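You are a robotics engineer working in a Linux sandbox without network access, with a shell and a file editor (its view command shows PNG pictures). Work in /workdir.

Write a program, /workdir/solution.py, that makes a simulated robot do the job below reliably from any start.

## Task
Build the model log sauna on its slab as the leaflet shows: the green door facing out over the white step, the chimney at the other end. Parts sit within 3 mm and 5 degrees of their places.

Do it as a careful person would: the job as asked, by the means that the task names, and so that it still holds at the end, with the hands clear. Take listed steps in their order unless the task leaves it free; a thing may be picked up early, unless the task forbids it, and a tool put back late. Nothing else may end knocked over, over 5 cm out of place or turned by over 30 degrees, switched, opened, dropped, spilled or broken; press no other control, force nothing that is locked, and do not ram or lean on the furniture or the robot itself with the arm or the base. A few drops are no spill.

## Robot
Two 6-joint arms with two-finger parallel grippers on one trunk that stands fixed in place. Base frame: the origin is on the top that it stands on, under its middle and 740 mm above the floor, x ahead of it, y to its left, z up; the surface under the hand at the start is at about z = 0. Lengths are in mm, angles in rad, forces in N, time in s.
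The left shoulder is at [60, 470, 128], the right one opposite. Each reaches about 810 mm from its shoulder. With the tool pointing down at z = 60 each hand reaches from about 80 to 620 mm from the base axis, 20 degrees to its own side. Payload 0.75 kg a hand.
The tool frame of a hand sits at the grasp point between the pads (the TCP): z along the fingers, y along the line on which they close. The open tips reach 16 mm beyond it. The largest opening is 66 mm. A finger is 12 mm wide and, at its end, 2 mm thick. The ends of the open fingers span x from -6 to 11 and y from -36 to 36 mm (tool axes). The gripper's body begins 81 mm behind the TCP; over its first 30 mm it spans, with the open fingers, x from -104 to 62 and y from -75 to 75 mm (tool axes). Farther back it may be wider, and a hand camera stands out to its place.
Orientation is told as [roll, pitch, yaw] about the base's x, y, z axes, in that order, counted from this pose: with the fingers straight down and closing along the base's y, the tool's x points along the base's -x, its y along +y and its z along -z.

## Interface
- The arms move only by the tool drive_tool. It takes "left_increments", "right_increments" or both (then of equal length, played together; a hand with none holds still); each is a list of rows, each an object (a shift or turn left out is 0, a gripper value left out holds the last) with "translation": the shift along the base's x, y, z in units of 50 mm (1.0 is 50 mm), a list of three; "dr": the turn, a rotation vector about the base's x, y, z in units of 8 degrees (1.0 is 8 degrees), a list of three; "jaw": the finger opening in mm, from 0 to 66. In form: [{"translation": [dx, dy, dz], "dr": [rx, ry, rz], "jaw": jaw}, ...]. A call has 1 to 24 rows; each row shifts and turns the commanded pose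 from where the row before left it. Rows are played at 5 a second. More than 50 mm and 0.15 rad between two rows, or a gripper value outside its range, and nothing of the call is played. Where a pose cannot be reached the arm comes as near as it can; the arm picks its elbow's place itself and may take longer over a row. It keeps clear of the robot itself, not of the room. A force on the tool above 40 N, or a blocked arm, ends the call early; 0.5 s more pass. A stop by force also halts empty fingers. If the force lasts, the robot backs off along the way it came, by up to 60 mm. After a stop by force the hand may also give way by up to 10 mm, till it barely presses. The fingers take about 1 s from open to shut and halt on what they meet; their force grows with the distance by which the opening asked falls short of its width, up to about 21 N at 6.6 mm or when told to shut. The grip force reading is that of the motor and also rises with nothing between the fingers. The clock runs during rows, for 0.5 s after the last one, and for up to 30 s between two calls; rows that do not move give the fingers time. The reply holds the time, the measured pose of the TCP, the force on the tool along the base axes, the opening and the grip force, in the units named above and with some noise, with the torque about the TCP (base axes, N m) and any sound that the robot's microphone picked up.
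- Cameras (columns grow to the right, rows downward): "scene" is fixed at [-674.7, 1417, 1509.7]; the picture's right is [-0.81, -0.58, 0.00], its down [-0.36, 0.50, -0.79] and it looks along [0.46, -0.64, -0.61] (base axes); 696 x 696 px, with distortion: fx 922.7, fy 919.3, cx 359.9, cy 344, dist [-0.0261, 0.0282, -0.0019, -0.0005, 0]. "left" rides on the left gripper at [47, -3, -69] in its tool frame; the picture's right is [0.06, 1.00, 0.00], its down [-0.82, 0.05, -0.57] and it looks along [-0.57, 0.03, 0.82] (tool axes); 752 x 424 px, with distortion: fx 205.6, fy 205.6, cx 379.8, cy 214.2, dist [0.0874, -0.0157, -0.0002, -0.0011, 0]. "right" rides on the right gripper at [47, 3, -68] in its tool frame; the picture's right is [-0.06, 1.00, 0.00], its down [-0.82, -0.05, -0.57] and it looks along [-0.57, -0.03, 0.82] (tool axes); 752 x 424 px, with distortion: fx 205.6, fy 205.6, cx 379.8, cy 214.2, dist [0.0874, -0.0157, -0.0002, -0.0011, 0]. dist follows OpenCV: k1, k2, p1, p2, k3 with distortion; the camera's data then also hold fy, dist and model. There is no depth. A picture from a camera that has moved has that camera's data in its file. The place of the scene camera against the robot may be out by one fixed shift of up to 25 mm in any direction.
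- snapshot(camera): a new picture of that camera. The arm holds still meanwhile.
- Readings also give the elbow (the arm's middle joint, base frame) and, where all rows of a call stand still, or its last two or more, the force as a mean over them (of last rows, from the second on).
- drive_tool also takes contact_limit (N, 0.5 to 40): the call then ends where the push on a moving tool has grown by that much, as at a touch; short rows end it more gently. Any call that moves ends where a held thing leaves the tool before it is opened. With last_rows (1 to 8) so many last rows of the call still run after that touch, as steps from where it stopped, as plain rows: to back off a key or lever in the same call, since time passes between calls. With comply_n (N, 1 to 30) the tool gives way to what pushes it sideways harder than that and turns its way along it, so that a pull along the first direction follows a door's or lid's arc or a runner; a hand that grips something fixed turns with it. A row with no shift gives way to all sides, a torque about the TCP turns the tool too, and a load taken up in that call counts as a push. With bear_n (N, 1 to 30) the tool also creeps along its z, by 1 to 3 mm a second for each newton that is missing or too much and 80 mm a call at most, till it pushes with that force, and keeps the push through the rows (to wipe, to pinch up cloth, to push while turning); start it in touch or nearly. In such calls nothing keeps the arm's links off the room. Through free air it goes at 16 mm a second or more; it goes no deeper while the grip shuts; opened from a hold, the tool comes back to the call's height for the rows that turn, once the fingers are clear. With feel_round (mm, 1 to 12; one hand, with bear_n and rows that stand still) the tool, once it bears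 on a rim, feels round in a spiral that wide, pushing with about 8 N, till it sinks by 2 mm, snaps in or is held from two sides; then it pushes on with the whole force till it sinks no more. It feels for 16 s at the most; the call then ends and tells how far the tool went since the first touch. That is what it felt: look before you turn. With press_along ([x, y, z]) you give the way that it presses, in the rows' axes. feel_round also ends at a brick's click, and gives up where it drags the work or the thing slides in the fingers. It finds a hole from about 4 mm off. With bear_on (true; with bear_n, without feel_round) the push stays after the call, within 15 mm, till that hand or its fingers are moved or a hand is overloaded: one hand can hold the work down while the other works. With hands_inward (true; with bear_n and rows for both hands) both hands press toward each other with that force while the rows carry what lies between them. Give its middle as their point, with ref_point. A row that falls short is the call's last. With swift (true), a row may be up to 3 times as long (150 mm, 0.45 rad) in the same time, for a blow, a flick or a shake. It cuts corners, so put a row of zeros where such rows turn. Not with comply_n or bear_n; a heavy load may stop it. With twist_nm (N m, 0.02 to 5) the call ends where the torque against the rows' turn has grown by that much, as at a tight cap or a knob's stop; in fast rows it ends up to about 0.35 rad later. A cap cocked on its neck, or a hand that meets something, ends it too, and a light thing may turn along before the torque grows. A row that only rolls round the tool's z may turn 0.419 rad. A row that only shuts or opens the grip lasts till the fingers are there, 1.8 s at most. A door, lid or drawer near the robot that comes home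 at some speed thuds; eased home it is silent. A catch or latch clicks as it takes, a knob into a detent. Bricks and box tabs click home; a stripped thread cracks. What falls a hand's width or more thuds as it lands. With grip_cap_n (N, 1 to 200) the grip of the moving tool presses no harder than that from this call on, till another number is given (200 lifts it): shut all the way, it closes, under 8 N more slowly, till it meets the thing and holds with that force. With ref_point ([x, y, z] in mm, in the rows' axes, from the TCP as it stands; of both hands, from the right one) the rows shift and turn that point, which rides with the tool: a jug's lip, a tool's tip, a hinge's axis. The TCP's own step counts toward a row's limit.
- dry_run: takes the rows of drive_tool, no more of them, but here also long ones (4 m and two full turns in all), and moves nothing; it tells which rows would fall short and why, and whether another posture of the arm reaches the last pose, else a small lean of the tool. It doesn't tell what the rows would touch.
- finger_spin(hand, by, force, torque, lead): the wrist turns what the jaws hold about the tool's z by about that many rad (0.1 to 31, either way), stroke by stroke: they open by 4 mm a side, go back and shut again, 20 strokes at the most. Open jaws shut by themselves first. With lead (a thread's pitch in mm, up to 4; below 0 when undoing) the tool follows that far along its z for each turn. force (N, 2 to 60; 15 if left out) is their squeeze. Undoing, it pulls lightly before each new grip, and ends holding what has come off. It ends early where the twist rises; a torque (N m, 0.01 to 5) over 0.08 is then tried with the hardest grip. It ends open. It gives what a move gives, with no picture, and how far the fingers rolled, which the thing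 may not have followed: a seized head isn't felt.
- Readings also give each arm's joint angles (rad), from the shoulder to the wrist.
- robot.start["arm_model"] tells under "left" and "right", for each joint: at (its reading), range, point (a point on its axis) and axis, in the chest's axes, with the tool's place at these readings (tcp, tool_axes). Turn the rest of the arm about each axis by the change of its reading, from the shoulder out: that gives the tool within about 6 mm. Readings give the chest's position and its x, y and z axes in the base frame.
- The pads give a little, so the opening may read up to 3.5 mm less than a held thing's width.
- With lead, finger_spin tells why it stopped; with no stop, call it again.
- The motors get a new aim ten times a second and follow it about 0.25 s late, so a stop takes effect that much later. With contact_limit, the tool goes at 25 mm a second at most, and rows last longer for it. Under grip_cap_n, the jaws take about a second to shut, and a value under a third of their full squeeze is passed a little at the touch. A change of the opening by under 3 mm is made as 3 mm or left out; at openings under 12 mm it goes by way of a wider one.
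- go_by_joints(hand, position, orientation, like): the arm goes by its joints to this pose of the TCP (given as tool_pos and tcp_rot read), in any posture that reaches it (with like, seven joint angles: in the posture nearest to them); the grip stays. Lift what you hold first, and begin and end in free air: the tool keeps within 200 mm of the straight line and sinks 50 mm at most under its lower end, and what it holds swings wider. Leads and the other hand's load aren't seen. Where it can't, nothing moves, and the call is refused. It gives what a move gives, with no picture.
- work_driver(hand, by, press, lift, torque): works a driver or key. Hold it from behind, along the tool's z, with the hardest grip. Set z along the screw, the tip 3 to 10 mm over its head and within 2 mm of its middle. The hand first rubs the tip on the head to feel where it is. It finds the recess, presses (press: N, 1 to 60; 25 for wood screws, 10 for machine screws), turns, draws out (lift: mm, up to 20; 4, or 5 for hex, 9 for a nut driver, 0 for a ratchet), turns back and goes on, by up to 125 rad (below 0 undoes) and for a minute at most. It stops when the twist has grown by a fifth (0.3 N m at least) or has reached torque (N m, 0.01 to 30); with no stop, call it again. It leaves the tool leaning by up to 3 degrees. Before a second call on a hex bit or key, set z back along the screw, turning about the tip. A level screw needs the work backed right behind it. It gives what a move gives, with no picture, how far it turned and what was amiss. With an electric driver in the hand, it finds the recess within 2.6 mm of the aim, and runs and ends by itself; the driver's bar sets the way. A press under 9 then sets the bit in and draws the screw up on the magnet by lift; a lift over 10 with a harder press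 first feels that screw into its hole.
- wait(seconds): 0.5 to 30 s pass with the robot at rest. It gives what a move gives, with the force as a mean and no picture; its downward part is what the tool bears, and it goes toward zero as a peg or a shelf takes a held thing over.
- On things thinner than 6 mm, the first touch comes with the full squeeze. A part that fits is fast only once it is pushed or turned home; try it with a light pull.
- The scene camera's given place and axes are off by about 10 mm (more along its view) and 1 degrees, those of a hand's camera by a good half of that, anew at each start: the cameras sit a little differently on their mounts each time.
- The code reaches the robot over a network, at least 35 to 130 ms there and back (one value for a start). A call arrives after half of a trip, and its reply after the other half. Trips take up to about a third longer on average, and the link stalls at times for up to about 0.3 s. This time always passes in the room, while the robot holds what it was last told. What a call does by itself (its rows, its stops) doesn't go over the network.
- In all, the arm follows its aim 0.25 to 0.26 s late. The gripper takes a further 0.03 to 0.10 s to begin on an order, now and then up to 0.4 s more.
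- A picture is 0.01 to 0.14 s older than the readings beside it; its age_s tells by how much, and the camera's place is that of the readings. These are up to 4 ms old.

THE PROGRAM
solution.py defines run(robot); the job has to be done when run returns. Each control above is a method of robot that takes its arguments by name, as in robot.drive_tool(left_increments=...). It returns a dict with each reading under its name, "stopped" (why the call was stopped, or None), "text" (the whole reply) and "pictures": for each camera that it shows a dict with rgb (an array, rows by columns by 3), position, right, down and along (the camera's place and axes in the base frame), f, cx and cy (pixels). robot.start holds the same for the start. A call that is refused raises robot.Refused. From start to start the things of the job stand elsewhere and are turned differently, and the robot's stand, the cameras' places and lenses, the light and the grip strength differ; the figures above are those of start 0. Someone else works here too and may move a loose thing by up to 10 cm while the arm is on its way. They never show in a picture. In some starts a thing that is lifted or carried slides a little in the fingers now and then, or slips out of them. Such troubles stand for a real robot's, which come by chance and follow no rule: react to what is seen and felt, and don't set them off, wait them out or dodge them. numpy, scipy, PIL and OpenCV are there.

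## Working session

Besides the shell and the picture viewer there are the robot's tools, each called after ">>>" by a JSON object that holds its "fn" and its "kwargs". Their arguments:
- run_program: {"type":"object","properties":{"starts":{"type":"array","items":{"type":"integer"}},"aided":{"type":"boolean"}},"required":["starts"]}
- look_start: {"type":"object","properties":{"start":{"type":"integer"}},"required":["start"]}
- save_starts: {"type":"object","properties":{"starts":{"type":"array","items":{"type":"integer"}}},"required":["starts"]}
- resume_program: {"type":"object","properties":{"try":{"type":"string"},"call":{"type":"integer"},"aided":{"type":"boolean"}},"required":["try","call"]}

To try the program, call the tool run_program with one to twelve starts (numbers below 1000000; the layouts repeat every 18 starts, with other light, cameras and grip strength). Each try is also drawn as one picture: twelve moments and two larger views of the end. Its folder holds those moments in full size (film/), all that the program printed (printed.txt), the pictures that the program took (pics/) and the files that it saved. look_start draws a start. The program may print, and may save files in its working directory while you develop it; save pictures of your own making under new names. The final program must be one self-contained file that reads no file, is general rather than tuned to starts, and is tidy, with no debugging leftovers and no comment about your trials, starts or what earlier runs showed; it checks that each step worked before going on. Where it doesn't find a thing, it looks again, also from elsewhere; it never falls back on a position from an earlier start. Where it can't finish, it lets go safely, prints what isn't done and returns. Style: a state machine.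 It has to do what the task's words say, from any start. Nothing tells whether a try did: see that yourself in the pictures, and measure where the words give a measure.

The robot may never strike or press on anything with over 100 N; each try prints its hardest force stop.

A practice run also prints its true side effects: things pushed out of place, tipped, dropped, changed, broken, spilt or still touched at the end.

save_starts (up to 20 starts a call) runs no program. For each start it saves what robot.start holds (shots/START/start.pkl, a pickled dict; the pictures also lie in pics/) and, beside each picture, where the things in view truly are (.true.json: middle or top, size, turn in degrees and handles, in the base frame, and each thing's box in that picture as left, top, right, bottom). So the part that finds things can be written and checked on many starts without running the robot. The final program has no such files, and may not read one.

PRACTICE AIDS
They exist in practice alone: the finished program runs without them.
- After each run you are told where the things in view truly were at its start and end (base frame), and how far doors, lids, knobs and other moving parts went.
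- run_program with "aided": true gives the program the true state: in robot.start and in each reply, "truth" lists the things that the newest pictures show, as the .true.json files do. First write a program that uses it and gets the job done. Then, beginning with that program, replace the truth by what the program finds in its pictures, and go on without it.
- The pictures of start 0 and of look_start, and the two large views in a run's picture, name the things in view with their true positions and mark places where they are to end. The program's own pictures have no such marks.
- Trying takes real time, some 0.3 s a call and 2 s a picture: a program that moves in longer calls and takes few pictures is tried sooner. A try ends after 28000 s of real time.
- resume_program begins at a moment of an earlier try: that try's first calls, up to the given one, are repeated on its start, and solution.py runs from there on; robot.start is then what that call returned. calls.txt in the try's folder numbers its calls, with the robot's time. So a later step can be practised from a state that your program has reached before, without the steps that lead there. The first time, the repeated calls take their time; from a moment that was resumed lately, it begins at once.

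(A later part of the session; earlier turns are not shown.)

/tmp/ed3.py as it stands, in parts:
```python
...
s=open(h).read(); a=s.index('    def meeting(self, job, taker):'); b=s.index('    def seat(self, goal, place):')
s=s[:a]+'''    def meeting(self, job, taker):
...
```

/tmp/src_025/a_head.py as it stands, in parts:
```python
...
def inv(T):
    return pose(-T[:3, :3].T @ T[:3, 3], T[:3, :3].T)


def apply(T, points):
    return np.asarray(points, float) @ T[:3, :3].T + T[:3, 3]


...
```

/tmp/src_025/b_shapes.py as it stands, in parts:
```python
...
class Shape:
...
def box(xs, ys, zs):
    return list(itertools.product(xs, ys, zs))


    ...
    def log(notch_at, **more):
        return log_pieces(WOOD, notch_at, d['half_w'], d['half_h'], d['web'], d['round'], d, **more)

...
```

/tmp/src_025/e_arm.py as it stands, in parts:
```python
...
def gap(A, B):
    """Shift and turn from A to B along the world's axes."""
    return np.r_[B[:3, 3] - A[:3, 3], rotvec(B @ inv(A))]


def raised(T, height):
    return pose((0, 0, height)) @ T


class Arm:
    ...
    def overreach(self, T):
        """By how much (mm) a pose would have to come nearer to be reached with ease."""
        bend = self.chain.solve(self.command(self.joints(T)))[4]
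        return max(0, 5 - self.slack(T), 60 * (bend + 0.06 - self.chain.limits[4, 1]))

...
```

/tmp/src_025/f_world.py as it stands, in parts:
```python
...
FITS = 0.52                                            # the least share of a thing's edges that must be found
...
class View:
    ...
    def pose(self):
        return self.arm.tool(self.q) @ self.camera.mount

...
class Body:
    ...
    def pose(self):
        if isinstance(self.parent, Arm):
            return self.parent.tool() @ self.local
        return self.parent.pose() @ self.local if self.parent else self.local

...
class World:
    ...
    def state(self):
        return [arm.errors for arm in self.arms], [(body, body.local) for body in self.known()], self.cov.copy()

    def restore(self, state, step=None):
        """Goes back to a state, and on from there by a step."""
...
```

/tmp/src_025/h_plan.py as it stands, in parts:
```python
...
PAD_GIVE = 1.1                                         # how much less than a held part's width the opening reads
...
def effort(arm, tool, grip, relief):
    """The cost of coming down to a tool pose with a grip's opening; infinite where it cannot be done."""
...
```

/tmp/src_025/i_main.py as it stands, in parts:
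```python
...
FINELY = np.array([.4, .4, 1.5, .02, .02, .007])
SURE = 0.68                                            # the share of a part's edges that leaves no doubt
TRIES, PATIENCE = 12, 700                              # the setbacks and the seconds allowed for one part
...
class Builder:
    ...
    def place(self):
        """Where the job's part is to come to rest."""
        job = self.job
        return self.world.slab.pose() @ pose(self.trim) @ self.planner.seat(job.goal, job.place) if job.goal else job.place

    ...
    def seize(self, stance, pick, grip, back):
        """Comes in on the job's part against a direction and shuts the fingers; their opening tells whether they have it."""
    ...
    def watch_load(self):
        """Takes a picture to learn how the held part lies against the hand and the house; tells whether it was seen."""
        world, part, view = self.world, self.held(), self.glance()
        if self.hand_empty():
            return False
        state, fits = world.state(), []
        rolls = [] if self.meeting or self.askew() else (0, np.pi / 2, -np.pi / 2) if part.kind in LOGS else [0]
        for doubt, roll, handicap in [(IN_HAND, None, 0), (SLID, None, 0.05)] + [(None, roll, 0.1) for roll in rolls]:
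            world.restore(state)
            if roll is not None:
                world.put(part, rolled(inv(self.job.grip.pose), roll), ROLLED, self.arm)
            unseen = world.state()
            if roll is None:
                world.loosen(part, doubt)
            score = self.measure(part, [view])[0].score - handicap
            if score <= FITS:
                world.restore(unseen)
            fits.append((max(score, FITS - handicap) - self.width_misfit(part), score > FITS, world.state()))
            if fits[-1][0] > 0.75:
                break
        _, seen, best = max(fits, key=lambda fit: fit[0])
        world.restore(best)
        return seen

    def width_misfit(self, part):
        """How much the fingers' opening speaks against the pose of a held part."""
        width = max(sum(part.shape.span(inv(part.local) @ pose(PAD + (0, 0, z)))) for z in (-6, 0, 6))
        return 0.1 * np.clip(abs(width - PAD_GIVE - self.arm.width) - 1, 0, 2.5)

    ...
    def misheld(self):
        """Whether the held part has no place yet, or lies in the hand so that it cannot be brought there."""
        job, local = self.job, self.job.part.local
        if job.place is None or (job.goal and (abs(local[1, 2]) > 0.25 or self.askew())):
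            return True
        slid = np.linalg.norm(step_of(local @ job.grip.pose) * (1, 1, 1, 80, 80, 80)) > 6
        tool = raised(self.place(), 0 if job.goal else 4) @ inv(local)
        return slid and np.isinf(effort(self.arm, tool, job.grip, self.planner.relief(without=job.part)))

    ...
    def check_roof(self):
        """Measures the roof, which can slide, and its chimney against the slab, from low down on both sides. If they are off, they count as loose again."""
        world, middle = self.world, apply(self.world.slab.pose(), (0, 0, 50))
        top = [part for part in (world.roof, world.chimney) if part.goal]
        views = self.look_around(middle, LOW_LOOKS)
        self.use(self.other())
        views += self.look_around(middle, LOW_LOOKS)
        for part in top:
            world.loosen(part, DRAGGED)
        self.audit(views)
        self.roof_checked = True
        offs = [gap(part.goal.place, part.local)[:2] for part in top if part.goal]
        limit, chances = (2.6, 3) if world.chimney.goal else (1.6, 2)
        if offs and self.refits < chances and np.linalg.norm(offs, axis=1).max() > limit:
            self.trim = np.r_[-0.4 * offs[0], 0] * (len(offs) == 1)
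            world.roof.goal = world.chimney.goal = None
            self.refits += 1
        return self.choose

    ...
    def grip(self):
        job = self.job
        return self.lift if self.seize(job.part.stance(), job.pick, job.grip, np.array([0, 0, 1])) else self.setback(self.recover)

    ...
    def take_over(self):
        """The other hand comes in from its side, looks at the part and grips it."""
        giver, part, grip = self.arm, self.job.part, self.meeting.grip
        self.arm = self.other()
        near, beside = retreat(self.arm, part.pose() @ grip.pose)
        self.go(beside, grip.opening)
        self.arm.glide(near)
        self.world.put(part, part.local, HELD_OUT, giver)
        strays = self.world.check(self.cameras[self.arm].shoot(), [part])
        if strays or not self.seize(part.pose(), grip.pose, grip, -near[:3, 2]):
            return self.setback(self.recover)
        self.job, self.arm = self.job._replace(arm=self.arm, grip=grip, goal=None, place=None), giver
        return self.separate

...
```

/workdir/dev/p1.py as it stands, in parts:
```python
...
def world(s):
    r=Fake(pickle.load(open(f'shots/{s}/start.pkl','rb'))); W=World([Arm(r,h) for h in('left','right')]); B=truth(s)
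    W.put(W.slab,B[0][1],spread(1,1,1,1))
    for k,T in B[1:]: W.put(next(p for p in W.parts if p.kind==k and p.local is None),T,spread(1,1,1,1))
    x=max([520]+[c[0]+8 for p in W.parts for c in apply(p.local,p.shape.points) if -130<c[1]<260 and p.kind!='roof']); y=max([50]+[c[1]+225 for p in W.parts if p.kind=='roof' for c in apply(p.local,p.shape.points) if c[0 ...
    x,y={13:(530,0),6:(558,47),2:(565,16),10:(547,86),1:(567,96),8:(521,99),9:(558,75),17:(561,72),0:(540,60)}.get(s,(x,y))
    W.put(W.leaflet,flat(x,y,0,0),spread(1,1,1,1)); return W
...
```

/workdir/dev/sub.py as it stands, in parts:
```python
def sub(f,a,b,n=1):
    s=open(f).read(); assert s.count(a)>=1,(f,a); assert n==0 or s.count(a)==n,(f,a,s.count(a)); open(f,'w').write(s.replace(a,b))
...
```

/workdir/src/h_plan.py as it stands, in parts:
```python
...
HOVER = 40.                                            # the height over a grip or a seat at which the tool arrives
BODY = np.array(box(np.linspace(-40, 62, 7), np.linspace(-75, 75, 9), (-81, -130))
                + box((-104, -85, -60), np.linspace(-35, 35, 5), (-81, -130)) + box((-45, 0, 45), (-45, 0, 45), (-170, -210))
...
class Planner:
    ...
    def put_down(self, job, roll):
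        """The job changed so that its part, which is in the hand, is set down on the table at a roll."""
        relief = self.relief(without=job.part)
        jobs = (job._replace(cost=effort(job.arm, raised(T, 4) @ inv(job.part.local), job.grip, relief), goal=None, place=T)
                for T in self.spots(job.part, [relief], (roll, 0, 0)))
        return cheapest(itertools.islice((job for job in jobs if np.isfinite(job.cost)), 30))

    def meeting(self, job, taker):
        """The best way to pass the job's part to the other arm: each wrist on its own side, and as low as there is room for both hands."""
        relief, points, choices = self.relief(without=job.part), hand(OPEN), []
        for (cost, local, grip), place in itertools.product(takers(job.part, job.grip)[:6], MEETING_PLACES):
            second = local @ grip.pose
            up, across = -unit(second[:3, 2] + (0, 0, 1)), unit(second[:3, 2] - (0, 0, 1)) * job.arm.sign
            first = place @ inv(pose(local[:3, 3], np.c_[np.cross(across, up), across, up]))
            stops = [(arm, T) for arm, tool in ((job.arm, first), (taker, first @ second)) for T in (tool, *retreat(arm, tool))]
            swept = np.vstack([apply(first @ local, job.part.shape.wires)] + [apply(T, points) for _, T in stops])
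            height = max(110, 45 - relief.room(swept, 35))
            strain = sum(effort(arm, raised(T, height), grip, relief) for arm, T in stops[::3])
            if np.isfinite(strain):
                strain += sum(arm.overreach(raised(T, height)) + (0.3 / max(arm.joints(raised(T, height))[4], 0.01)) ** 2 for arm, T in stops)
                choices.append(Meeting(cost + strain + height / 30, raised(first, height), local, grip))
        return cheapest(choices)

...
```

View /workdir/v/a.png

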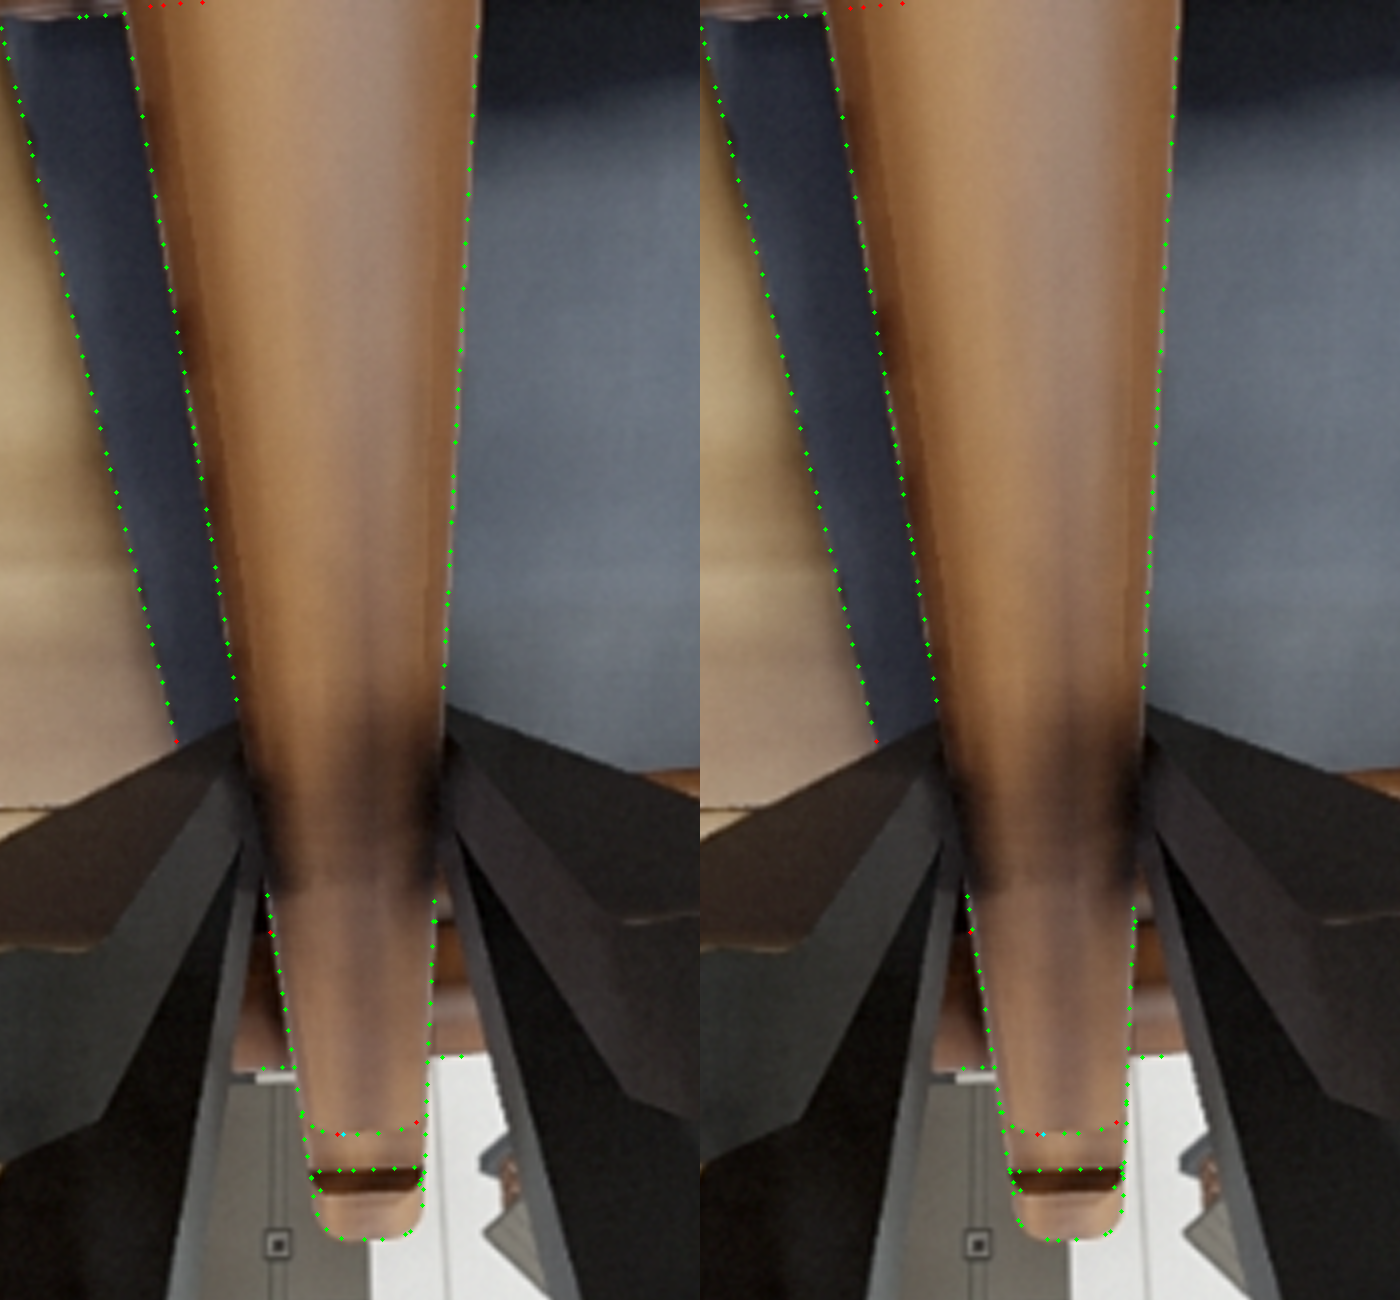

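```bash
cd /workdir; sed -n 1,60p src/f_world.py; grep -h "load False" runs/02[345]_*/log.txt | grep -v "w 0.0" | wc -l; grep -h "load False" runs/02[345]_*/log.txt | head; python - <<'E'
import re,glob,collections
# lowest held-part scores among first hypotheses
for f in sorted(glob.glob('/workdir/runs/02[45]_*/log.txt')):
    L=open(f).read().split('\n')
    for i,l in enumerate(L):
        if ' load ' in l:
            j=i-1; fs=[]
            while ' fit v' in L[j]: fs.append(L[j]); j-=1
            if len(fs)>2:
                sc=[re.findall(r'(\w+):(-?[\d.]+)/(\d+)',x)[-1] for x in fs[::-1]]
                print(f.split('/')[-2],[s[0]+':'+s[1] for s in sc[1:]],l[14:110], l[-7:])
E
```

```text
# ---------------------------------------------------------------- what is known of the world

def spread(shift, lift, tilt, turn):
    """Standard deviations of a pose, from mm (level, up) and degrees (tilt, turn)."""
    return np.r_[shift, shift, lift, np.radians([tilt, tilt, turn])]


ARM_SPREAD = np.r_[np.radians([1.2, .6, .8, 2.5, 2.5, 2.5]), 6, 6, 2, np.radians([.3, .3]), spread(1, 1.2, .25, .1)]
VIEW_SPREAD = spread(.6, .6, .2, .15)
MOUNT_SPREAD = np.r_[3.5, 3.5, 7, .007, .007, .007]
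FITS = 0.52                                            # the least share of a thing's edges that must be found


class Camera:
    """A hand camera. Its true place on the gripper is found from the fingers' outline."""

    def __init__(self, robot, arm):
        picture = robot.start['pictures'][arm.side]
        U, _, V = np.linalg.svd(np.c_[picture['right'], picture['down'], picture['along']])
        self.robot, self.arm, self.lens, self.masks = robot, arm, Lens(picture), {}
        self.mount = inv(read_tool(robot.start, arm.side)) @ pose(picture['position'], U @ V)

    def calibrate(self, views):
        """Takes views at one opening: only the fingers are dark in nearly all of them."""
        red = np.percentile([view.rgb[..., 0] for view in views], 80, axis=0).astype(np.float32)
        red = cv2.resize(red, None, fx=3, fy=3, interpolation=cv2.INTER_CUBIC)
        dark = red < np.percentile(red, [15, 70]).mean() + 4
        distance = (distance_transform_edt(~dark) - distance_transform_edt(dark)) / 3
        rim = np.vstack([np.linspace(*FINGER_RIM[edge], count + 2)[1:-1] for edge, count in (([1, 0], 12), ([1, 2], 5), ([3, 4], 12))])
        rim = np.vstack([(rim + (0, views[0].width / 2, 0)) * (1, s, 1) for s in (-1, 1)])

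        def misses(step):
            pixels = self.lens.project(apply(inv(self.mount @ nudge(step * MOUNT_SPREAD)), rim))
            return np.r_[map_coordinates(distance, 3 * pixels.T[::-1] + 1, order=1, mode='nearest'), step]

        guesses = [np.r_[shift, 0, 0, 0] for shift in itertools.product(np.arange(-3.5, 3.6, 0.7), repeat=3)]
        best = least_squares(misses, min(guesses, key=lambda step: abs(misses(step)).clip(0, 8).sum()), loss='soft_l1')
        self.mount, self.masks = self.mount @ nudge(best.x * MOUNT_SPREAD), {}

    def clear(self, width):
        """1 where the fingers leave the view free."""
        width = 2 * int(width / 2)
        if width not in self.masks:
            fingers = [(shape, inv(self.mount) @ pose((0, s * width / 2, 0))) for shape, s in zip(FINGERS, (-1, 1))]
            free = np.isinf(cast(fingers, self.lens.rays.reshape(-1, 3))[0]).reshape(self.lens.rays.shape[:2])
            free = cv2.resize(free.astype(np.float32), tuple(self.lens.size)) > 0.5
            self.masks[width] = cv2.erode(free.astype(np.float32), np.ones((5, 5)))
        return self.masks[width]

    def sight(self, tool, width, points):
        """How well points show from this tool pose, leaving other things aside: 1 for all of them from 100 mm."""
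        points = apply(inv(tool @ self.mount), points)
        return (sample(self.clear(width), self.lens.project(points)) * 100 / np.linalg.norm(points, axis=1)).mean()

    def shoot(self):
        self.arm.take(self.robot.wait(seconds=0.5))
        return View(self, self.robot.snapshot(camera=self.arm.side)['pictures'][self.arm.side]['rgb'])


class View:
1
[ 538 1034.5]   load False in hand [-0.4  0.   0.7  0.   0.   0. ] to seat  w 11.4
[ 272  522.4]   load False in hand [ 0.6  0.  -0.   0.   0.   0. ] to seat  w 0.0
024_start220 ['do6:0.79', 'do6:0.78', 'do6:0.36', 'do6:-0.18']   load True in hand [-0.9 -0.3  0.4 -0.9  0.1 -0.5] to seat  w 21.4  w 21.4
024_start220 ['do7:0.68', 'do7:0.66', 'do7:0.19', 'do7:-0.16']   load True in hand [-2.3 -0.2 -1.3  0.5 17.3  0.5] to seat  w 21.4  w 21.4
024_start220 ['be12:0.72', 'be12:0.68', 'be12:0.22', 'be12:0.23']   load True in hand [ 1.1  0.  -0.2 -0.1 -0.9 -0. ] to seat  w 13.0  w 13.0
024_start222 ['sh9:0.73', 'sh9:0.72', 'sh9:0.48', 'sh9:0.47']   load True in hand [ 0.  -0.1  1.  -0.4 -0.1  0. ] to seat  w 19.0  w 19.0
024_start233 ['be12:0.76', 'be12:0.77', 'be12:0.26', 'be12:0.24']   load True in hand [ 1.1 -0.1  0.6  0.   0.1 -0.1] to seat  w 12.8  w 12.8
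024_start233 ['ch14:0.74', 'ch14:0.69', 'ch14:0.93']   load True in hand [-0.4 -0.1  3.3 -0.3  0.6 -0.2] to seat [ 3.7  0.5 16.1 -0.5 -3.4  0.2] w 18  w 18.9
024_start234 ['do7:0.72', 'do7:0.66', 'do7:0.58', 'do7:0.62', 'do7:0.37']   load True in hand [-0.3 -0.1  2.1 -0.5 -0.5 -0. ] to seat [-0.   0.2  8.2  0.2 -0.5 -0.3] w 21  w 21.4
024_start234 ['be12:0.56', 'be12:0.57', 'be12:0.61', 'be12:0.59']   load True in hand [ 0.2 -0.1  1.3  0.  -0.1 -0. ] to seat  w 12.9  w 12.9
024_start235 ['sh8:0.78', 'sh8:0.78', 'sh8:0.49', 'sh8:0.54']   load True in hand [ 1.1  0.1 -0.2 -0.2 -0.5  0. ] to seat  w 18.6  w 18.6
024_start235 ['ro13:0.39', 'ro13:0.56', 'ro13:0.58']   load False in hand [-0.4  0.   0.7  0.   0.   0. ] to seat  w 11.4  w 11.4
024_start235 ['ro13:0.67', 'ro13:0.66', 'ro13:0.65']   load True in hand [-1.3  1.1 -0.9  0.9 -0.   0.7] to seat [-5.7 -2.4 42.7 -1.8 -1.1  1.1] w 11  w 11.4
024_start235 ['ro13:0.63', 'ro13:0.64', 'ro13:0.63']   load True in hand [-1.3  1.3 -1.1  1.  -0.1  0.7] to seat [ 0.1  0.5 13.   0.4 -0.3  0.1] w 11  w 11.4
024_start236 ['lo5:0.53', 'lo5:0.88']   load True in hand [ 0.4  0.1  2.  -0.1  0.6  0. ] to seat  w 18.7  w 18.7
024_start236 ['lo2:0.60', 'lo2:0.61', 'lo2:0.96']   load True in hand [ 1.1  0.   0.5  0.   0.1 -0.5] to seat  w 18.7  w 18.7
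024_start236 ['lo2:0.74', 'lo2:0.75', 'lo2:0.91']   load True in hand [ 0.5 -0.1  1.2  0.1 -0.1 -0.5] to seat [ 0.8  5.8 45.9  2.4  1.   0.1] w 18  w 18.7
024_start236 ['lo2:0.59', 'lo2:0.65', 'lo2:0.72', 'lo2:0.91', 'lo2:0.84']   load True in hand [ 1.  -0.1  1.2  0.1 -0.  -0.4] to seat [ 0.1 -2.4 13.2 -0.8 -0.5  0.1] w 18  w 18.7
024_start236 ['lo2:0.57', 'lo2:0.57', 'lo2:0.86']   load True in hand [ 1.1 -0.1  1.3  0.   0.  -0.3] to seat [-0.6 -0.5  8.1  0.1  0.2 -0.2] w 18  w 18.7
024_start237 ['sh8:0.52', 'sh8:0.76', 'sh8:0.77', 'sh8:0.53', 'sh8:0.54']   load True in hand [ 1.4  0.1  2.  -0.1 -0.4 -0.4] to seat [ 5.  -0.9 40.5 -0.2 -0.7  0.2] w 18  w 18.8
024_start237 ['sh8:0.75', 'sh8:0.76', 'sh8:0.83', 'sh8:0.45', 'sh8:0.49']   load True in hand [ 1.4  0.   2.4  0.  -0.7 -0.2] to seat [-1.7  0.9  9.4  0.8 -0.1  0.2] w 18  w 18.8
024_start237 ['do6:0.68', 'do6:0.85']   load True in hand [ 0.9 -0.   0.1  0.4  0.  -0. ] to seat  w 21.5  w 21.5
024_start238 ['do6:0.65', 'do6:0.69', 'do6:0.39', 'do6:0.36']   load True in hand [-0.5 -0.  -0.1  0.1  3.2  0.7] to seat  w 21.4  w 21.4
024_start238 ['do6:0.59', 'do6:0.65', 'do6:0.61', 'do6:0.44', 'do6:0.34']   load True in hand [-2.2 -0.3 -2.9  0.8  9.6  0.3] to seat [-4.9 -1.2 44.8 -0.8 -5.8  0.1] w 21  w 21.4
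024_start238 ['do6:0.69', 'do6:0.97']   load True in hand [-3.4 -0.   1.4  0.3 20.1 -0. ] to seat [  4.5  -1.9  46.2  -0.2 -12.4  -0.3  w 21.4
024_start239 ['lo2:0.73', 'lo2:0.88']   load True in hand [ 0.5 -0.2  0.5 -0.3  0.4 -0.3] to seat  w 19.0  w 19.0
024_start239 ['do6:0.72', 'do6:0.74', 'do6:0.47', 'do6:0.38']   load True in hand [ 0.4  0.   0.9  0.1 -0.1  0. ] to seat  w 21.4  w 21.4
024_start239 ['lo1:0.63', 'lo1:0.73', 'lo1:0.74', 'lo1:0.65', 'lo1:0.68']   load True in hand [ 1.6 -0.   1.6  0.2 -0.4 -0.2] to seat [-1.  -0.7 10.7 -0.9 -1.1 -0. ] w 18  w 18.8
024_start239 ['lo1:0.75', 'lo1:0.73', 'lo1:0.76', 'lo1:0.46', 'lo1:0.62']   load True in hand [ 1.6 -0.   1.6  0.3 -0.4 -0.2] to seat [-0.2 -0.1  8.5 -1.3 -0.7  0.3] w 18  w 18.8
024_start239 ['lo1:0.71', 'lo1:0.76', 'lo1:0.56', 'lo1:0.68', 'lo1:0.57']   load True in hand [ 1.7  0.   1.7  0.5 -0.6 -0. ] to seat [-2.5 -1.7 12.3 -1.3 -0.6  0.4] w 18  w 18.8
024_start239 ['sh8:0.83', 'sh8:0.81', 'sh8:0.51', 'sh8:0.49']   load True in hand [-0.4 -1.5  1.  -0.4 -0.9  0.3] to seat  w 21.4  w 21.4
024_start239 ['sh8:0.82', 'sh8:0.84', 'sh8:0.84', 'sh8:0.51', 'sh8:0.52']   load True in hand [-0.3 -1.4  1.  -0.6 -0.8  0.3] to seat [-0.3 -1.1 48.2  0.2  2.   0.8] w 21  w 21.4
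024_start239 ['sh8:0.80', 'sh8:0.80', 'sh8:0.81', 'sh8:0.70', 'sh8:0.70']   load True in hand [-0.2 -1.4  1.2 -0.5 -1.1  0.3] to seat [ 0.1  0.1  8.5 -0.2 -1.8  0.1] w 21  w 21.4
024_start240 ['ga11:0.74', 'ga11:0.74', 'ga11:0.74']   load True in hand [ 0.6 -0.1  1.3 -0.4 -0.3 -0.3] to seat [-4.   1.6 46.8  2.2  1.1  0.1] w 19  w 19.4
024_start240 ['be12:0.64', 'be12:0.67', 'be12:0.19', 'be12:0.19']   load True in hand [-2.1  0.   0.6 -0.  -0.1 -0. ] to seat  w 12.9  w 12.9
024_start240 ['ro13:0.62', 'ro13:0.90']   load True in hand [ 1.9  0.2  1.   0.5  2.7 -0.1] to seat [-1.3  4.2 14.3  2.4  0.4 -0.2] w 11  w 11.4
024_start241 ['do6:0.71', 'do6:0.79', 'do6:0.38', 'do6:0.28']   load True in hand [ 0.2  0.1  1.5  0.   0.3 -0.1] to seat  w 21.4  w 21.4
024_start241 ['do6:0.69', 'do6:0.69', 'do6:0.83', 'do6:0.55', 'do6:0.43']   load True in hand [ 0.5  0.   1.7  0.1 -0.   0. ] to seat [-1.5 -0.5  8.8  0.5 -0.8 -0.2] w 21  w 21.4
025_start243 ['be12:0.75', 'be12:0.69', 'be12:0.40', 'be12:0.34']   load True in hand [-0.8 -0.1 -1.8 -0.2  1.   0.3] to seat  w 13.0  w 13.0
025_start243 ['ro13:0.74', 'ro13:0.78']   load True in hand [-2.1 -0.4 -0.4  0.4  0.6  0.6] to seat  w 11.4  w 11.4
025_start244 ['lo2:0.70', 'lo2:0.70', 'lo2:0.66', 'lo2:0.92', 'lo2:0.87']   load True in hand [-0.  -0.1  1.5 -0.   0.1  0. ] to seat [ 0.4  0.3  8.1 -0.2 -0.7 -0.2] w 18  w 18.9
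025_start244 ['lo4:0.70', 'lo4:0.72', 'lo4:0.73', 'lo4:0.83', 'lo4:0.81']   load True in hand [ 0.6  0.1  0.4 -0.   0.2 -0. ] to seat  w 18.9  w 18.9
025_start244 ['lo4:0.57', 'lo4:0.57', 'lo4:0.62', 'lo4:0.90', 'lo4:0.90']   load True in hand [ 0.7  0.1  1.  -0.  -0.2 -0.1] to seat [-1.3 -2.  46.4 -2.3  0.8 -0.1] w 18  w 18.9
025_start244 ['lo4:0.69', 'lo4:0.68', 'lo4:0.69', 'lo4:0.45', 'lo4:0.47']   load True in hand [ 1.   0.1  1.8 -0.1 -0.9  0. ] to seat [-0.2  1.1 11.3  1.3 -0.8  0.4] w 18  w 18.9
025_start244 ['do7:0.73', 'do7:0.94']   load True in hand [-0.2 -0.  -0.4  0.1  0.3  0.1] to seat  w 21.3  w 21.3
025_start246 ['do6:0.68', 'do6:0.85', 'do6:0.33', 'do6:0.39']   load True in hand [-0.2 -0.1  0.5 -0.1  0.4  0.2] to seat  w 21.3  w 21.3
025_start246 ['sh9:0.56', 'sh9:0.79', 'sh9:0.83', 'sh9:0.26', 'sh9:0.29']   load True in hand [ 1.8  0.1 -3.4  0.2  0.8  0.1] to seat  w 18.8  w 18.8
025_start246 ['sh9:0.74', 'sh9:0.91']   load True in hand [ 2.2 -0.  -3.9 -0.   1.   0.2] to seat [ 4.  -1.9 45.6 -1.3 -0.2  0.3] w 18  w 18.8
025_start246 ['lo1:0.63', 'lo1:0.91']   load True in hand [ 2.1  0.1  0.4  0.   0.2 -0.5] to seat  w 18.8  w 18.8
025_start246 ['lo1:0.71', 'lo1:0.97']   load True in hand [ 1.9  0.1  0.5  0.2  0.  -0.4] to seat [ 0.9 -5.3 46.9 -0.1 -0.2 -0.1] w 18  w 18.8
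025_start246 ['ga11:0.72', 'ga11:0.95']   load True in hand [ 3.5  0.  -6.9  0.1  2.7  0.1] to seat [-0.6  0.4  3.4 -0.1 -0.2 -0.2] w 19  w 19.2
025_start247 ['lo4:0.73', 'lo4:0.69', 'lo4:0.69', 'lo4:0.47', 'lo4:0.57']   load True in hand [ 0.8  0.1  1.5 -0.1 -0.3  0. ] to seat [ 0.3  2.  10.7  1.2 -1.4  0.2] w 18  w 18.7
025_start247 ['lo4:0.70', 'lo4:0.70', 'lo4:0.70', 'lo4:0.55', 'lo4:0.43']   load True in hand [ 0.9  0.1  1.8 -0.  -0.5  0. ] to seat [-0.1  0.  10.7  0.6 -1.7 -0.4] w 18  w 18.7
025_start247 ['lo4:0.65', 'lo4:0.69', 'lo4:0.69', 'lo4:0.42', 'lo4:0.50']   load True in hand [ 0.9  0.1  1.6 -0.  -0.4  0. ] to seat [-1.8 -0.4 17.8 -0.5 -0.7 -0.5] w 18  w 18.7
025_start247 ['lo4:0.72', 'lo4:0.69', 'lo4:0.71', 'lo4:0.56', 'lo4:0.62']   load True in hand [ 1.   0.1  1.8 -0.  -0.6  0. ] to seat [ 0.4  1.5  8.5  0.8 -0.7  0.1] w 18  w 18.7
025_start247 ['lo4:0.72', 'lo4:0.73', 'lo4:0.74', 'lo4:0.61', 'lo4:0.53']   load True in hand [ 0.9  0.1  1.5  0.1 -0.8 -0.1] to seat [ 1.3  4.9 15.7  0.6 -0.5 -0. ] w 18  w 18.7
025_start247 ['lo4:0.68', 'lo4:0.65', 'lo4:0.67', 'lo4:0.42', 'lo4:0.44']   load True in hand [ 1.   0.1  1.8  0.1 -1.1 -0.1] to seat [ 0.   0.1  8.2 -0.9  0.2 -0.3] w 18  w 18.7
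025_start247 ['lo5:0.70', 'lo5:0.55', 'lo5:0.59', 'lo5:0.80', 'lo5:0.86']   load True in hand [ 0.3  0.1  1.4  0.  -0.4 -0.3] to seat [ 1.4  1.1  9.1  0.  -0.5  0.2] w 18  w 18.7
025_start247 ['lo2:0.51', 'lo2:0.52', 'lo2:0.57', 'lo2:0.93', 'lo2:0.92']   load True in hand [ -0.4  14.9   9.3  89.7   0.9 -11. ] to seat [-0.5 -0.3  1.9 91.7 -2.   1.4  w 18.7
025_start248 ['lo3:0.72', 'lo3:0.91']   load True in hand [-1.5  0.2 -0.3  0.2  0.3 -0.1] to seat  w 19.0  w 19.0
025_start248 ['be12:0.71', 'be12:0.72', 'be12:0.71', 'be12:0.68', 'be12:0.55']   load True in hand [-0.9  0.2  0.9  0.1 -0.4 -0. ] to seat [ 3.9  1.4 50.8  2.6 -1.  -0.6] w 12  w 12.9
025_start248 ['be12:0.70', 'be12:0.72', 'be12:0.70', 'be12:0.58', 'be12:0.72']   load True in hand [-0.6  0.2  1.2  0.1 -0.7 -0.1] to seat [ 0.5 -0.7 15.9 -1.4  0.2 -0.1] w 12  w 12.9
025_start249 ['lo1:0.66', 'lo1:0.65', 'lo1:0.91']   load True in hand [ 0.6  0.1  1.  -0.   0.3  0.2] to seat  w 18.9  w 18.9
025_start249 ['lo3:0.58', 'lo3:0.82']   load True in hand [ 2.6  0.   1.2  0.1 -0.  -0.1] to seat [ 5.3 -1.5 45.5  0.3 -2.1  0.4] w 18  w 18.9
025_start249 ['be12:0.75', 'be12:0.36', 'be12:0.28', 'be12:0.26']   load True in hand [-1.5 -0.   2.9 -0.  -0.4  0.1] to seat  w 12.9  w 12.9
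025_start251 ['lo1:0.75', 'lo1:0.72', 'lo1:0.80', 'lo1:0.79', 'lo1:0.80']   load True in hand [ 2.7  0.2  1.   0.  -0.7  0.1] to seat [ 0.8 -4.3 46.5 -0.3  0.3 -0.1] w 19  w 19.0
025_start251 ['be12:0.75', 'be12:0.80', 'be12:0.67', 'be12:0.64']   load True in hand [ 0.6  0.   2.8 -0.   0.5  0.2] to seat  w 13.0  w 13.0
025_start251 ['be12:0.75', 'be12:0.75', 'be12:0.74', 'be12:0.52', 'be12:0.61']   load True in hand [ 0.8  0.1  3.2 -0.   0.1  0.2] to seat [ 3.6  0.5 42.1  3.   1.6  0.7] w 13  w 13.0
025_start253 ['do6:0.66', 'do6:0.76', 'do6:0.77', 'do6:0.40', 'do6:0.37']   load True in hand [ 0.9  0.   0.8  0.2 -0.3  0.1] to seat [-5.4 -0.7 44.3  0.4  1.7  0.3] w 21  w 21.5
025_start253 ['do6:0.68', 'do6:0.65', 'do6:0.67', 'do6:0.71', 'do6:0.02']   load True in hand [-0.4  0.1  2.1 -0.3 -0.6  0.1] to seat [ 2.1  0.3 11.   0.3 -0.4  0.1] w 21  w 21.5
025_start253 ['do7:0.76', 'do7:0.57', 'do7:0.53', 'do7:0.34']   load True in hand [ 0.4 -0.1  0.1  0.   0.   0.1] to seat  w 21.5  w 21.5
025_start253 ['do7:0.57', 'do7:0.74', 'do7:0.75', 'do7:0.40', 'do7:0.32']   load True in hand [ 0.6 -0.1 -0.4 -0.9  0.3  0.1] to seat [-2.2 -0.1 43.4 -1.   1.9  0.4] w 21  w 21.5
025_start253 ['do7:0.71', 'do7:0.57', 'do7:0.56', 'do7:0.46', 'do7:0.51']   load True in hand [ 0.7 -0.1 -0.2 -0.2  0.1  0.1] to seat [0.1 0.3 9.7 1.  0.4 0.2] w 21.5  w 21.5
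```

```bash
cd /workdir; export OMP_NUM_THREADS=1 OPENBLAS_NUM_THREADS=1; python - <<'E'
exec(open('dev/sub.py').read())
sub(m,"return 0.1 * np.clip(abs(width - PAD_GIVE","return 0.2 * np.clip(abs(width - PAD_GIVE")
sub(m,"""            if score <= FITS:
                world.restore(unseen)
            fits.append((max(score, FITS - handicap) - self.width_misfit(part), score > FITS, world.state()))""",
"""            if score <= GLIMPSED:
                world.restore(unseen)
            fits.append((max(score, GLIMPSED - handicap) - self.width_misfit(part), score > GLIMPSED, world.state()))""")
sub(m,"SURE = 0.68                                            # the share of a part's edges that leaves no doubt",
"SURE, GLIMPSED = 0.68, 0.45                            # the share of a part's edges that leaves no doubt, and that will do for a held one")
sub(m,"tool = raised(self.place(), 0 if job.goal else 4) @ inv(local)","tool = raised(self.place(), 0 if job.goal else LET_FALL) @ inv(local)")
sub(h,"effort(job.arm, raised(T, 4) @ inv(job.part.local), job.grip, relief)","effort(job.arm, raised(T, LET_FALL) @ inv(job.part.local), job.grip, relief)")
sub(h,"BODY = np.array(box(","LET_FALL = 7.                                          # how far over the table a badly held part may be let go\nBODY = np.array(box(")
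sub(h,"strain += sum(arm.overreach(raised(T, height)) + (0.3","strain += sum(3 * arm.overreach(raised(T, height)) + (0.3")
sub(m,"""        if strays or not self.seize(part.pose(), grip.pose, grip, -near[:3, 2]):
""","""        if strays or not self.seize(part.pose(), grip.pose, grip, -near[:3, 2]):
            self.arm.troubles.append(part.pose() @ grip.pose)
""")
sub(m,"""        offs = [gap(part.goal.place, part.local)[:2] for part in top if part.goal]
        limit, chances = (2.6, 3) if world.chimney.goal else (1.6, 2)
        if offs and self.refits < chances and np.linalg.norm(offs, axis=1).max() > limit:
            self.trim = np.r_[-0.4 * offs[0], 0] * (len(offs) == 1)
""","""        offs = [apply(part.local, part.shape.middle) - apply(part.goal.place, part.shape.middle) for part in top if part.goal]
        limit, chances = (2.1, 3) if world.chimney.goal else (1.4, 2)
        if self.refits < chances and any(np.hypot(across, along) > limit and abs(along) > 1 for across, along, _ in offs):
            self.trim = np.array([0, -0.4 * offs[0][1] * (len(offs) == 1), 0])
""")
E
cat src/b_shapes.py; sed -n 1,30p src/g_find.py; for f in src/*.py; do echo "== $f head: $(head -c 12 $f | od -c | head -1) tail: $(tail -c 6 $f | od -c | head -1)"; done; grep -n "outline" src/f_world.py src/g_find.py src/i_main.py | grep "\.outline"
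```

```text
# ---------------------------------------------------------------- the kit's shapes (mm)

TABLE, WOOD, PALE, PALE_NOTCH, PALE_END, SLATE, WHITE, GREEN, SHINGLE, BRICK, STONE, SOOT, FINGER = range(13)

DIM = dict(half_w=10., half_h=11.7, web=6., round=6.3, notch=10.55, chamfer=1.5, short=55., long=70.,
           slab_x=89.6, slab_y=114.5, slab_t=17.9, house_y=8., step_x=24.9, step_y0=-108., step_y1=-84.5, step_h=7.,
           door_x=17., door_y0=-12.5, door_y1=-4.5, door_z=11.3,
           g_eave=18., g_top=55.7, g_slot=8.3, g_floor=43.7, b_w=7., b_h=8.7, b_web=3.95, b_round=4.4, b_notch=10.6, b_chamfer=1.35,
           r_x=92.3, r_y=104.9, r_slope=0.533, r_t=4.35, r_board=5.85, r_top=68.1, r_board_y=104.9, s_y=50., s_out=13.5, r_gap=13.5,
           s_top=66.6, c_body=10., c_cap=12., c_cap_t=3.6, c_flue=6., c_h=46.,
           l_lean=170., l_top=295., l_half=210.)


class Shape:
    """A solid made of convex pieces, each given as (material, corner points)."""

    def __init__(self, pieces):
        self.planes, self.materials, ends, normals, sharp = [], [], [], [], []
        count = 0
        for material, points in pieces:
            hull = ConvexHull(np.array(points, float))
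            faces = np.where((material == PALE) & (abs(hull.equations[:, 0]) > 0.9), PALE_END, material)
            planes, first = np.unique(hull.equations.round(6), axis=0, return_index=True)
            self.planes.append(planes)
            self.materials.append(faces[first])
            for face, corners in enumerate(hull.simplices):
                for k, other in enumerate(hull.neighbors[face]):
                    pair = hull.equations[[face, other], :3]
                    if other > face and pair[0] @ pair[1] < 0.9999:
                        ends.append(np.delete(corners, k) + count)
                        normals.append(pair)
                        sharp.append(pair[0] @ pair[1] < 0.65 or faces[face] != faces[other])
            count += len(points)
        self.points = np.vstack([points for _, points in pieces]).astype(float)
        self.ends, self.normals, self.sharp = np.array(ends), np.array(normals), np.array(sharp)
        self.low, self.high = self.points.min(0), self.points.max(0)
        self.middle = (self.low + self.high) / 2
        wires = [np.linspace(a, b, int(np.linalg.norm(b - a) / 10) + 2) for a, b in self.points[self.ends]]
        self.wires = np.unique(np.vstack(wires).round(), axis=0)

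    def depth(self, points):
        """How far points lie inside the solid; below zero, about how far outside."""
        return -np.min([(points @ planes[:, :3].T + planes[:, 3]).max(-1) for planes in self.planes], axis=0)

    def span(self, frame):
        """How far the solid reaches from a frame's origin toward its -y and its +y."""
        return [100 - self.cast(apply(frame, (0, 100 * s, 0)), -s * frame[None, :3, 1])[0][0] for s in (-1, 1)]

    def cast(self, origin, rays):
        """Distance, material and surface normal of each ray's first hit."""
        depth, material, normal = np.full(len(rays), np.inf), np.zeros(len(rays), int), np.zeros((len(rays), 3))
        with np.errstate(divide='ignore', invalid='ignore'):
            a, b = (self.low - origin) / rays, (self.high - origin) / rays
            near = np.flatnonzero(np.minimum(a, b).max(1).clip(0) <= np.maximum(a, b).min(1))
            for planes, made_of in zip(self.planes, self.materials) if len(near) else ():
                slope = rays[near] @ planes[:, :3].T
                reach = -(planes[:, :3] @ origin + planes[:, 3]) / slope
                entries = np.where(slope < 0, reach, -np.inf)
                enter = entries.max(1)
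                hit = (enter > 0) & (enter < np.where(slope >= 0, reach, np.inf).min(1)) & (enter < depth[near])
                face = entries[hit].argmax(1)
                depth[near[hit]], material[near[hit]], normal[near[hit]] = enter[hit], made_of[face], planes[face, :3]
        return depth, material, normal


def box(xs, ys, zs):
    return list(itertools.product(xs, ys, zs))


def log_pieces(material, notch_at, half_w, half_h, web, radius, d, floor=-np.inf):
    """A log along x about its own middle, notched from above and below near both ends."""
    arc = np.radians([0, 30, 60, 90])
    section = [(sy * (half_w - radius + radius * np.cos(a)), max(sz * (half_h - radius + radius * np.sin(a)), floor))
               for sy in (-1, 1) for sz in (-1, 1) for a in arc]
    lip = half_h - d['chamfer']

    def end(x, inward):
        return ([(x, y, np.clip(z, -lip, lip)) for y, z in section]
                + [(x + inward * d['chamfer'], y, z) for y, z in section])

    inner, outer = notch_at - d['notch'], notch_at + d['notch']
    pieces = [(material, end(-inner, 1) + end(inner, -1))]
    for s in (-1, 1):
        pieces.append((material, end(s * outer, s) + [(s * (notch_at + 25), y, z) for y, z in section]))
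        pieces.append((PALE_NOTCH if material == PALE else material, box((s * inner, s * outer), (-half_w, half_w), (max(-web, floor), web))))
    return pieces


def kit(d):
    """The shapes by name. Logs have their origin on their axis, all else under its middle."""
    def log(notch_at, **more):
        return log_pieces(WOOD, notch_at, d['half_w'], d['half_h'], d['web'], d['round'], d, **more)

    def prism(outline, half):
        return [(x, y, z) for x, z in outline for y in (-half, half)]

    slab = [(SLATE, box((-d['slab_x'], d['slab_x']), (-d['slab_y'], d['slab_y']), (0, d['slab_t']))),
            (WHITE, box((-d['step_x'], d['step_x']), (d['step_y0'], d['step_y1']), (d['slab_t'], d['slab_t'] + d['step_h'])))]
    for s in (-1, 1):
        slab += [(m, np.array(p) + (0, d['house_y'] + s * d['long'], 18)) for m, p in log(d['short'], floor=-1)]
    door = [(GREEN, box((-d['door_x'], d['door_x']), (d['door_y0'], d['door_y1']), (-d['door_z'], d['door_z'])))]
    foot, inner, outer = d['half_h'] - d['web'], d['short'] - d['notch'], d['short'] + d['notch']
    gable = [prism([(-inner, 0), (inner, 0), (inner, foot), (-inner, foot)], 10),
             prism([(-d['g_slot'], foot), (d['g_slot'], foot), (d['g_slot'], d['g_floor']), (-d['g_slot'], d['g_floor'])], 10)]
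    roof = [(SHINGLE, box((-d['r_board'], d['r_board']), ys, (d['r_x'] * d['r_slope'], d['r_top'])))
            for ys in ((-d['r_board_y'], d['s_y'] - d['r_gap']), (d['s_y'] + d['r_gap'], d['r_board_y']))]
    for s in (-1, 1):
        gable.append(prism([(s * outer, 0), (s * 80, 0), (s * 80, foot), (s * outer, foot)], 10))
        gable.append(prism([(s * d['g_slot'], foot), (s * 80, foot), (s * 80, d['g_eave']), (s * d['g_slot'], d['g_top'])], 10))
        peak, tilt = (d['r_x'] - d['r_t'] * d['r_slope']) * d['r_slope'], d['r_t'] * d['r_slope']
        roof.append((SHINGLE, prism([(0, peak), (0, peak + d['r_t'] + tilt * d['r_slope']), (s * d['r_x'], d['r_t']), (s * (d['r_x'] - tilt), 0)], d['r_y'])))
    socket = (-d['s_out'], d['s_out']), (d['s_y'] - d['s_out'], d['s_y'] + d['s_out'])
    roof += [(SHINGLE, box(*socket, (48, d['s_top'] - 0.1))), (STONE, box(*socket, (d['s_top'] - 0.1, d['s_top'])))]
    body, cap, flue = [(-d[k], d[k]) for k in ('c_body', 'c_cap', 'c_flue')]
    chimney = [(BRICK, box(body, body, (0, d['c_h'] - d['c_cap_t']))), (SHINGLE, box(cap, cap, (d['c_h'] - d['c_cap_t'], d['c_h']))),
               (SOOT, box(flue, flue, (d['c_h'], d['c_h'] + 0.1)))]
    top = (d['l_lean'], d['l_top'])
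    leaflet = [(WHITE, prism([(0, 0), (2, 0), top, (top[0] + 2, top[1])], d['l_half'])),
               (WHITE, box((1, 190), (-d['l_half'], d['l_half']), (0, 2)))]
    return dict(slab=slab, long=log(d['long']), short=log(d['short']), door=log(d['short']) + door,
                gable=[(WOOD, p) for p in gable], roof=roof, chimney=chimney, leaflet=leaflet,
                beam=log_pieces(PALE, d['long'], d['b_w'], d['b_h'], d['b_web'], d['b_round'], dict(notch=d['b_notch'], chamfer=d['b_chamfer'])))


KIT = dict(long=6, door=2, short=2, gable=2, beam=1, roof=1, chimney=1)
LOGS = ('long', 'short', 'door', 'beam')
MARKS = dict(slab=WHITE, door=GREEN, roof=STONE, chimney=SOOT)      # what tells front from back, or top from bottom
SHAPES = {name: Shape(pieces) for name, pieces in kit(DIM).items()}


def finger(s):
    """All of a finger that can block the hand camera's view, in the tool's frame with the jaws shut."""
    tip = [(x, s * y, 15.7) for x in (-2, 8) for y in (0, 1.5)]
    return Shape([(FINGER, tip + [(-26, s * 6, -50), (-26, s * 31, -50), (22, s * 31, -50), (22, s * 6, -50)]),
                  (FINGER, box((-40, 30), (s * 5.5, s * 120), (-47, -100)))])


FINGERS = [finger(-1), finger(1)]
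FINGER_RIM = np.array([(-14.41, 3.35, -20), (-1.93, 0, 15.73), (8.04, 0, 15.73), (8.04, 1.38, 15.73), (15.26, 16.69, -20)])
# ---------------------------------------------------------------- finding things

CELL = 2.5
GRID = np.stack(np.meshgrid(np.arange(-60, 800, CELL), np.arange(-760, 760, CELL), indexing='ij'), -1)
ROBOT_FEET = [((x, s * 470), radius, height) for s in (-1, 1) for x, radius, height in ((60, 108, 25), (-50, 70, 70), (60, 60, 170))]
ROBOT_FEET.append(((0, 0), 55, 400))

# For each tint: the height at which it is sought, the materials that show it, and its kinds with the yaws (degrees) that it cannot tell apart.
Tint = namedtuple('Tint', 'height materials kinds')
TINTS = dict(grey=Tint(12, (SLATE, WHITE, SHINGLE, STONE), dict(leaflet=[0], slab=[0, 90, 180, 270], roof=[0, 90, 180, 270])),
             brick=Tint(18, (BRICK, SLATE, WHITE, SHINGLE, STONE), dict(chimney=[0, 30, 60])),
             wood=Tint(12, (WOOD, GREEN, BRICK), dict(door=[0, 180], gable=[0], long=[0], short=[0])),
             pale=Tint(12, (PALE, PALE_NOTCH, PALE_END, WHITE), dict(beam=[0])))
TINT_OF = {kind: name for name, tint in TINTS.items() for kind in tint.kinds}
ROLLS = dict(long=(0, 90, 45, -45), short=(0, 90, 45, -45), beam=(0, 90, 45, -45), door=(0, 90, -90, 45, -45), chimney=(0, 180))
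FACES = dict(gable=[0, np.pi / 2], chimney=[0, np.pi / 2])
GUESSED = dict(leaflet=(15, .1, .2, 3), slab=(12, .1, .05, 3), roof=(8, .1, .2, 3), chimney=(5, .1, .2, 12))
STARTS = [flat(0, y, 0, yaw) for y, yaw in ((0, 0), (5, .07), (-5, -.07), (5, -.07), (-5, .07))]
VOXEL = 4.


def on_table(points):
    inside = (points[..., 0] > -30) & (points[..., 0] < 750) & (abs(points[..., 1]) < 690)
    for middle, radius, _ in ROBOT_FEET:
        inside &= np.linalg.norm(points[..., :2] - middle, axis=-1) > radius
    return inside


def tinted(view, tint, scene):
    """For each pixel: how much it shows a tint, judged against the table's colour; whether that can be judged;
== src/a_head.py head: 0000000   "   "   "   B   u   i   l   d   s       t   h tail: 0000000       1   )  \n  \n  \n
== src/b_shapes.py head: 0000000   #       -   -   -   -   -   -   -   -   -   - tail: 0000000   2   0   )   ]   )  \n
== src/c_edges.py head: 0000000   #       -   -   -   -   -   -   -   -   -   - tail: 0000000   t   )   ]  \n  \n  \n
== src/d_kin.py head: 0000000   #       -   -   -   -   -   -   -   -   -   - tail: 0000000   O   W   N  \n  \n  \n
== src/e_arm.py head: 0000000   #       -   -   -   -   -   -   -   -   -   - tail: 0000000   =   2   )  \n  \n  \n
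== src/f_world.py head: 0000000   #       -   -   -   -   -   -   -   -   -   - tail: 0000000   t   r   a   y   s  \n
== src/g_find.py head: 0000000   #       -   -   -   -   -   -   -   -   -   - tail: 0000000   S   )   )   )   ]  \n
== src/h_plan.py head: 0000000  \n  \n   #       -   -   -   -   -   -   -   - tail: 0000000   t   s   )   )   )  \n
== src/i_main.py head: 0000000  \n  \n   #       -   -   -   -   -   -   -   - tail: 0000000   r   u   n   (   )  \n
src/f_world.py:204:        self.outline = outline
```

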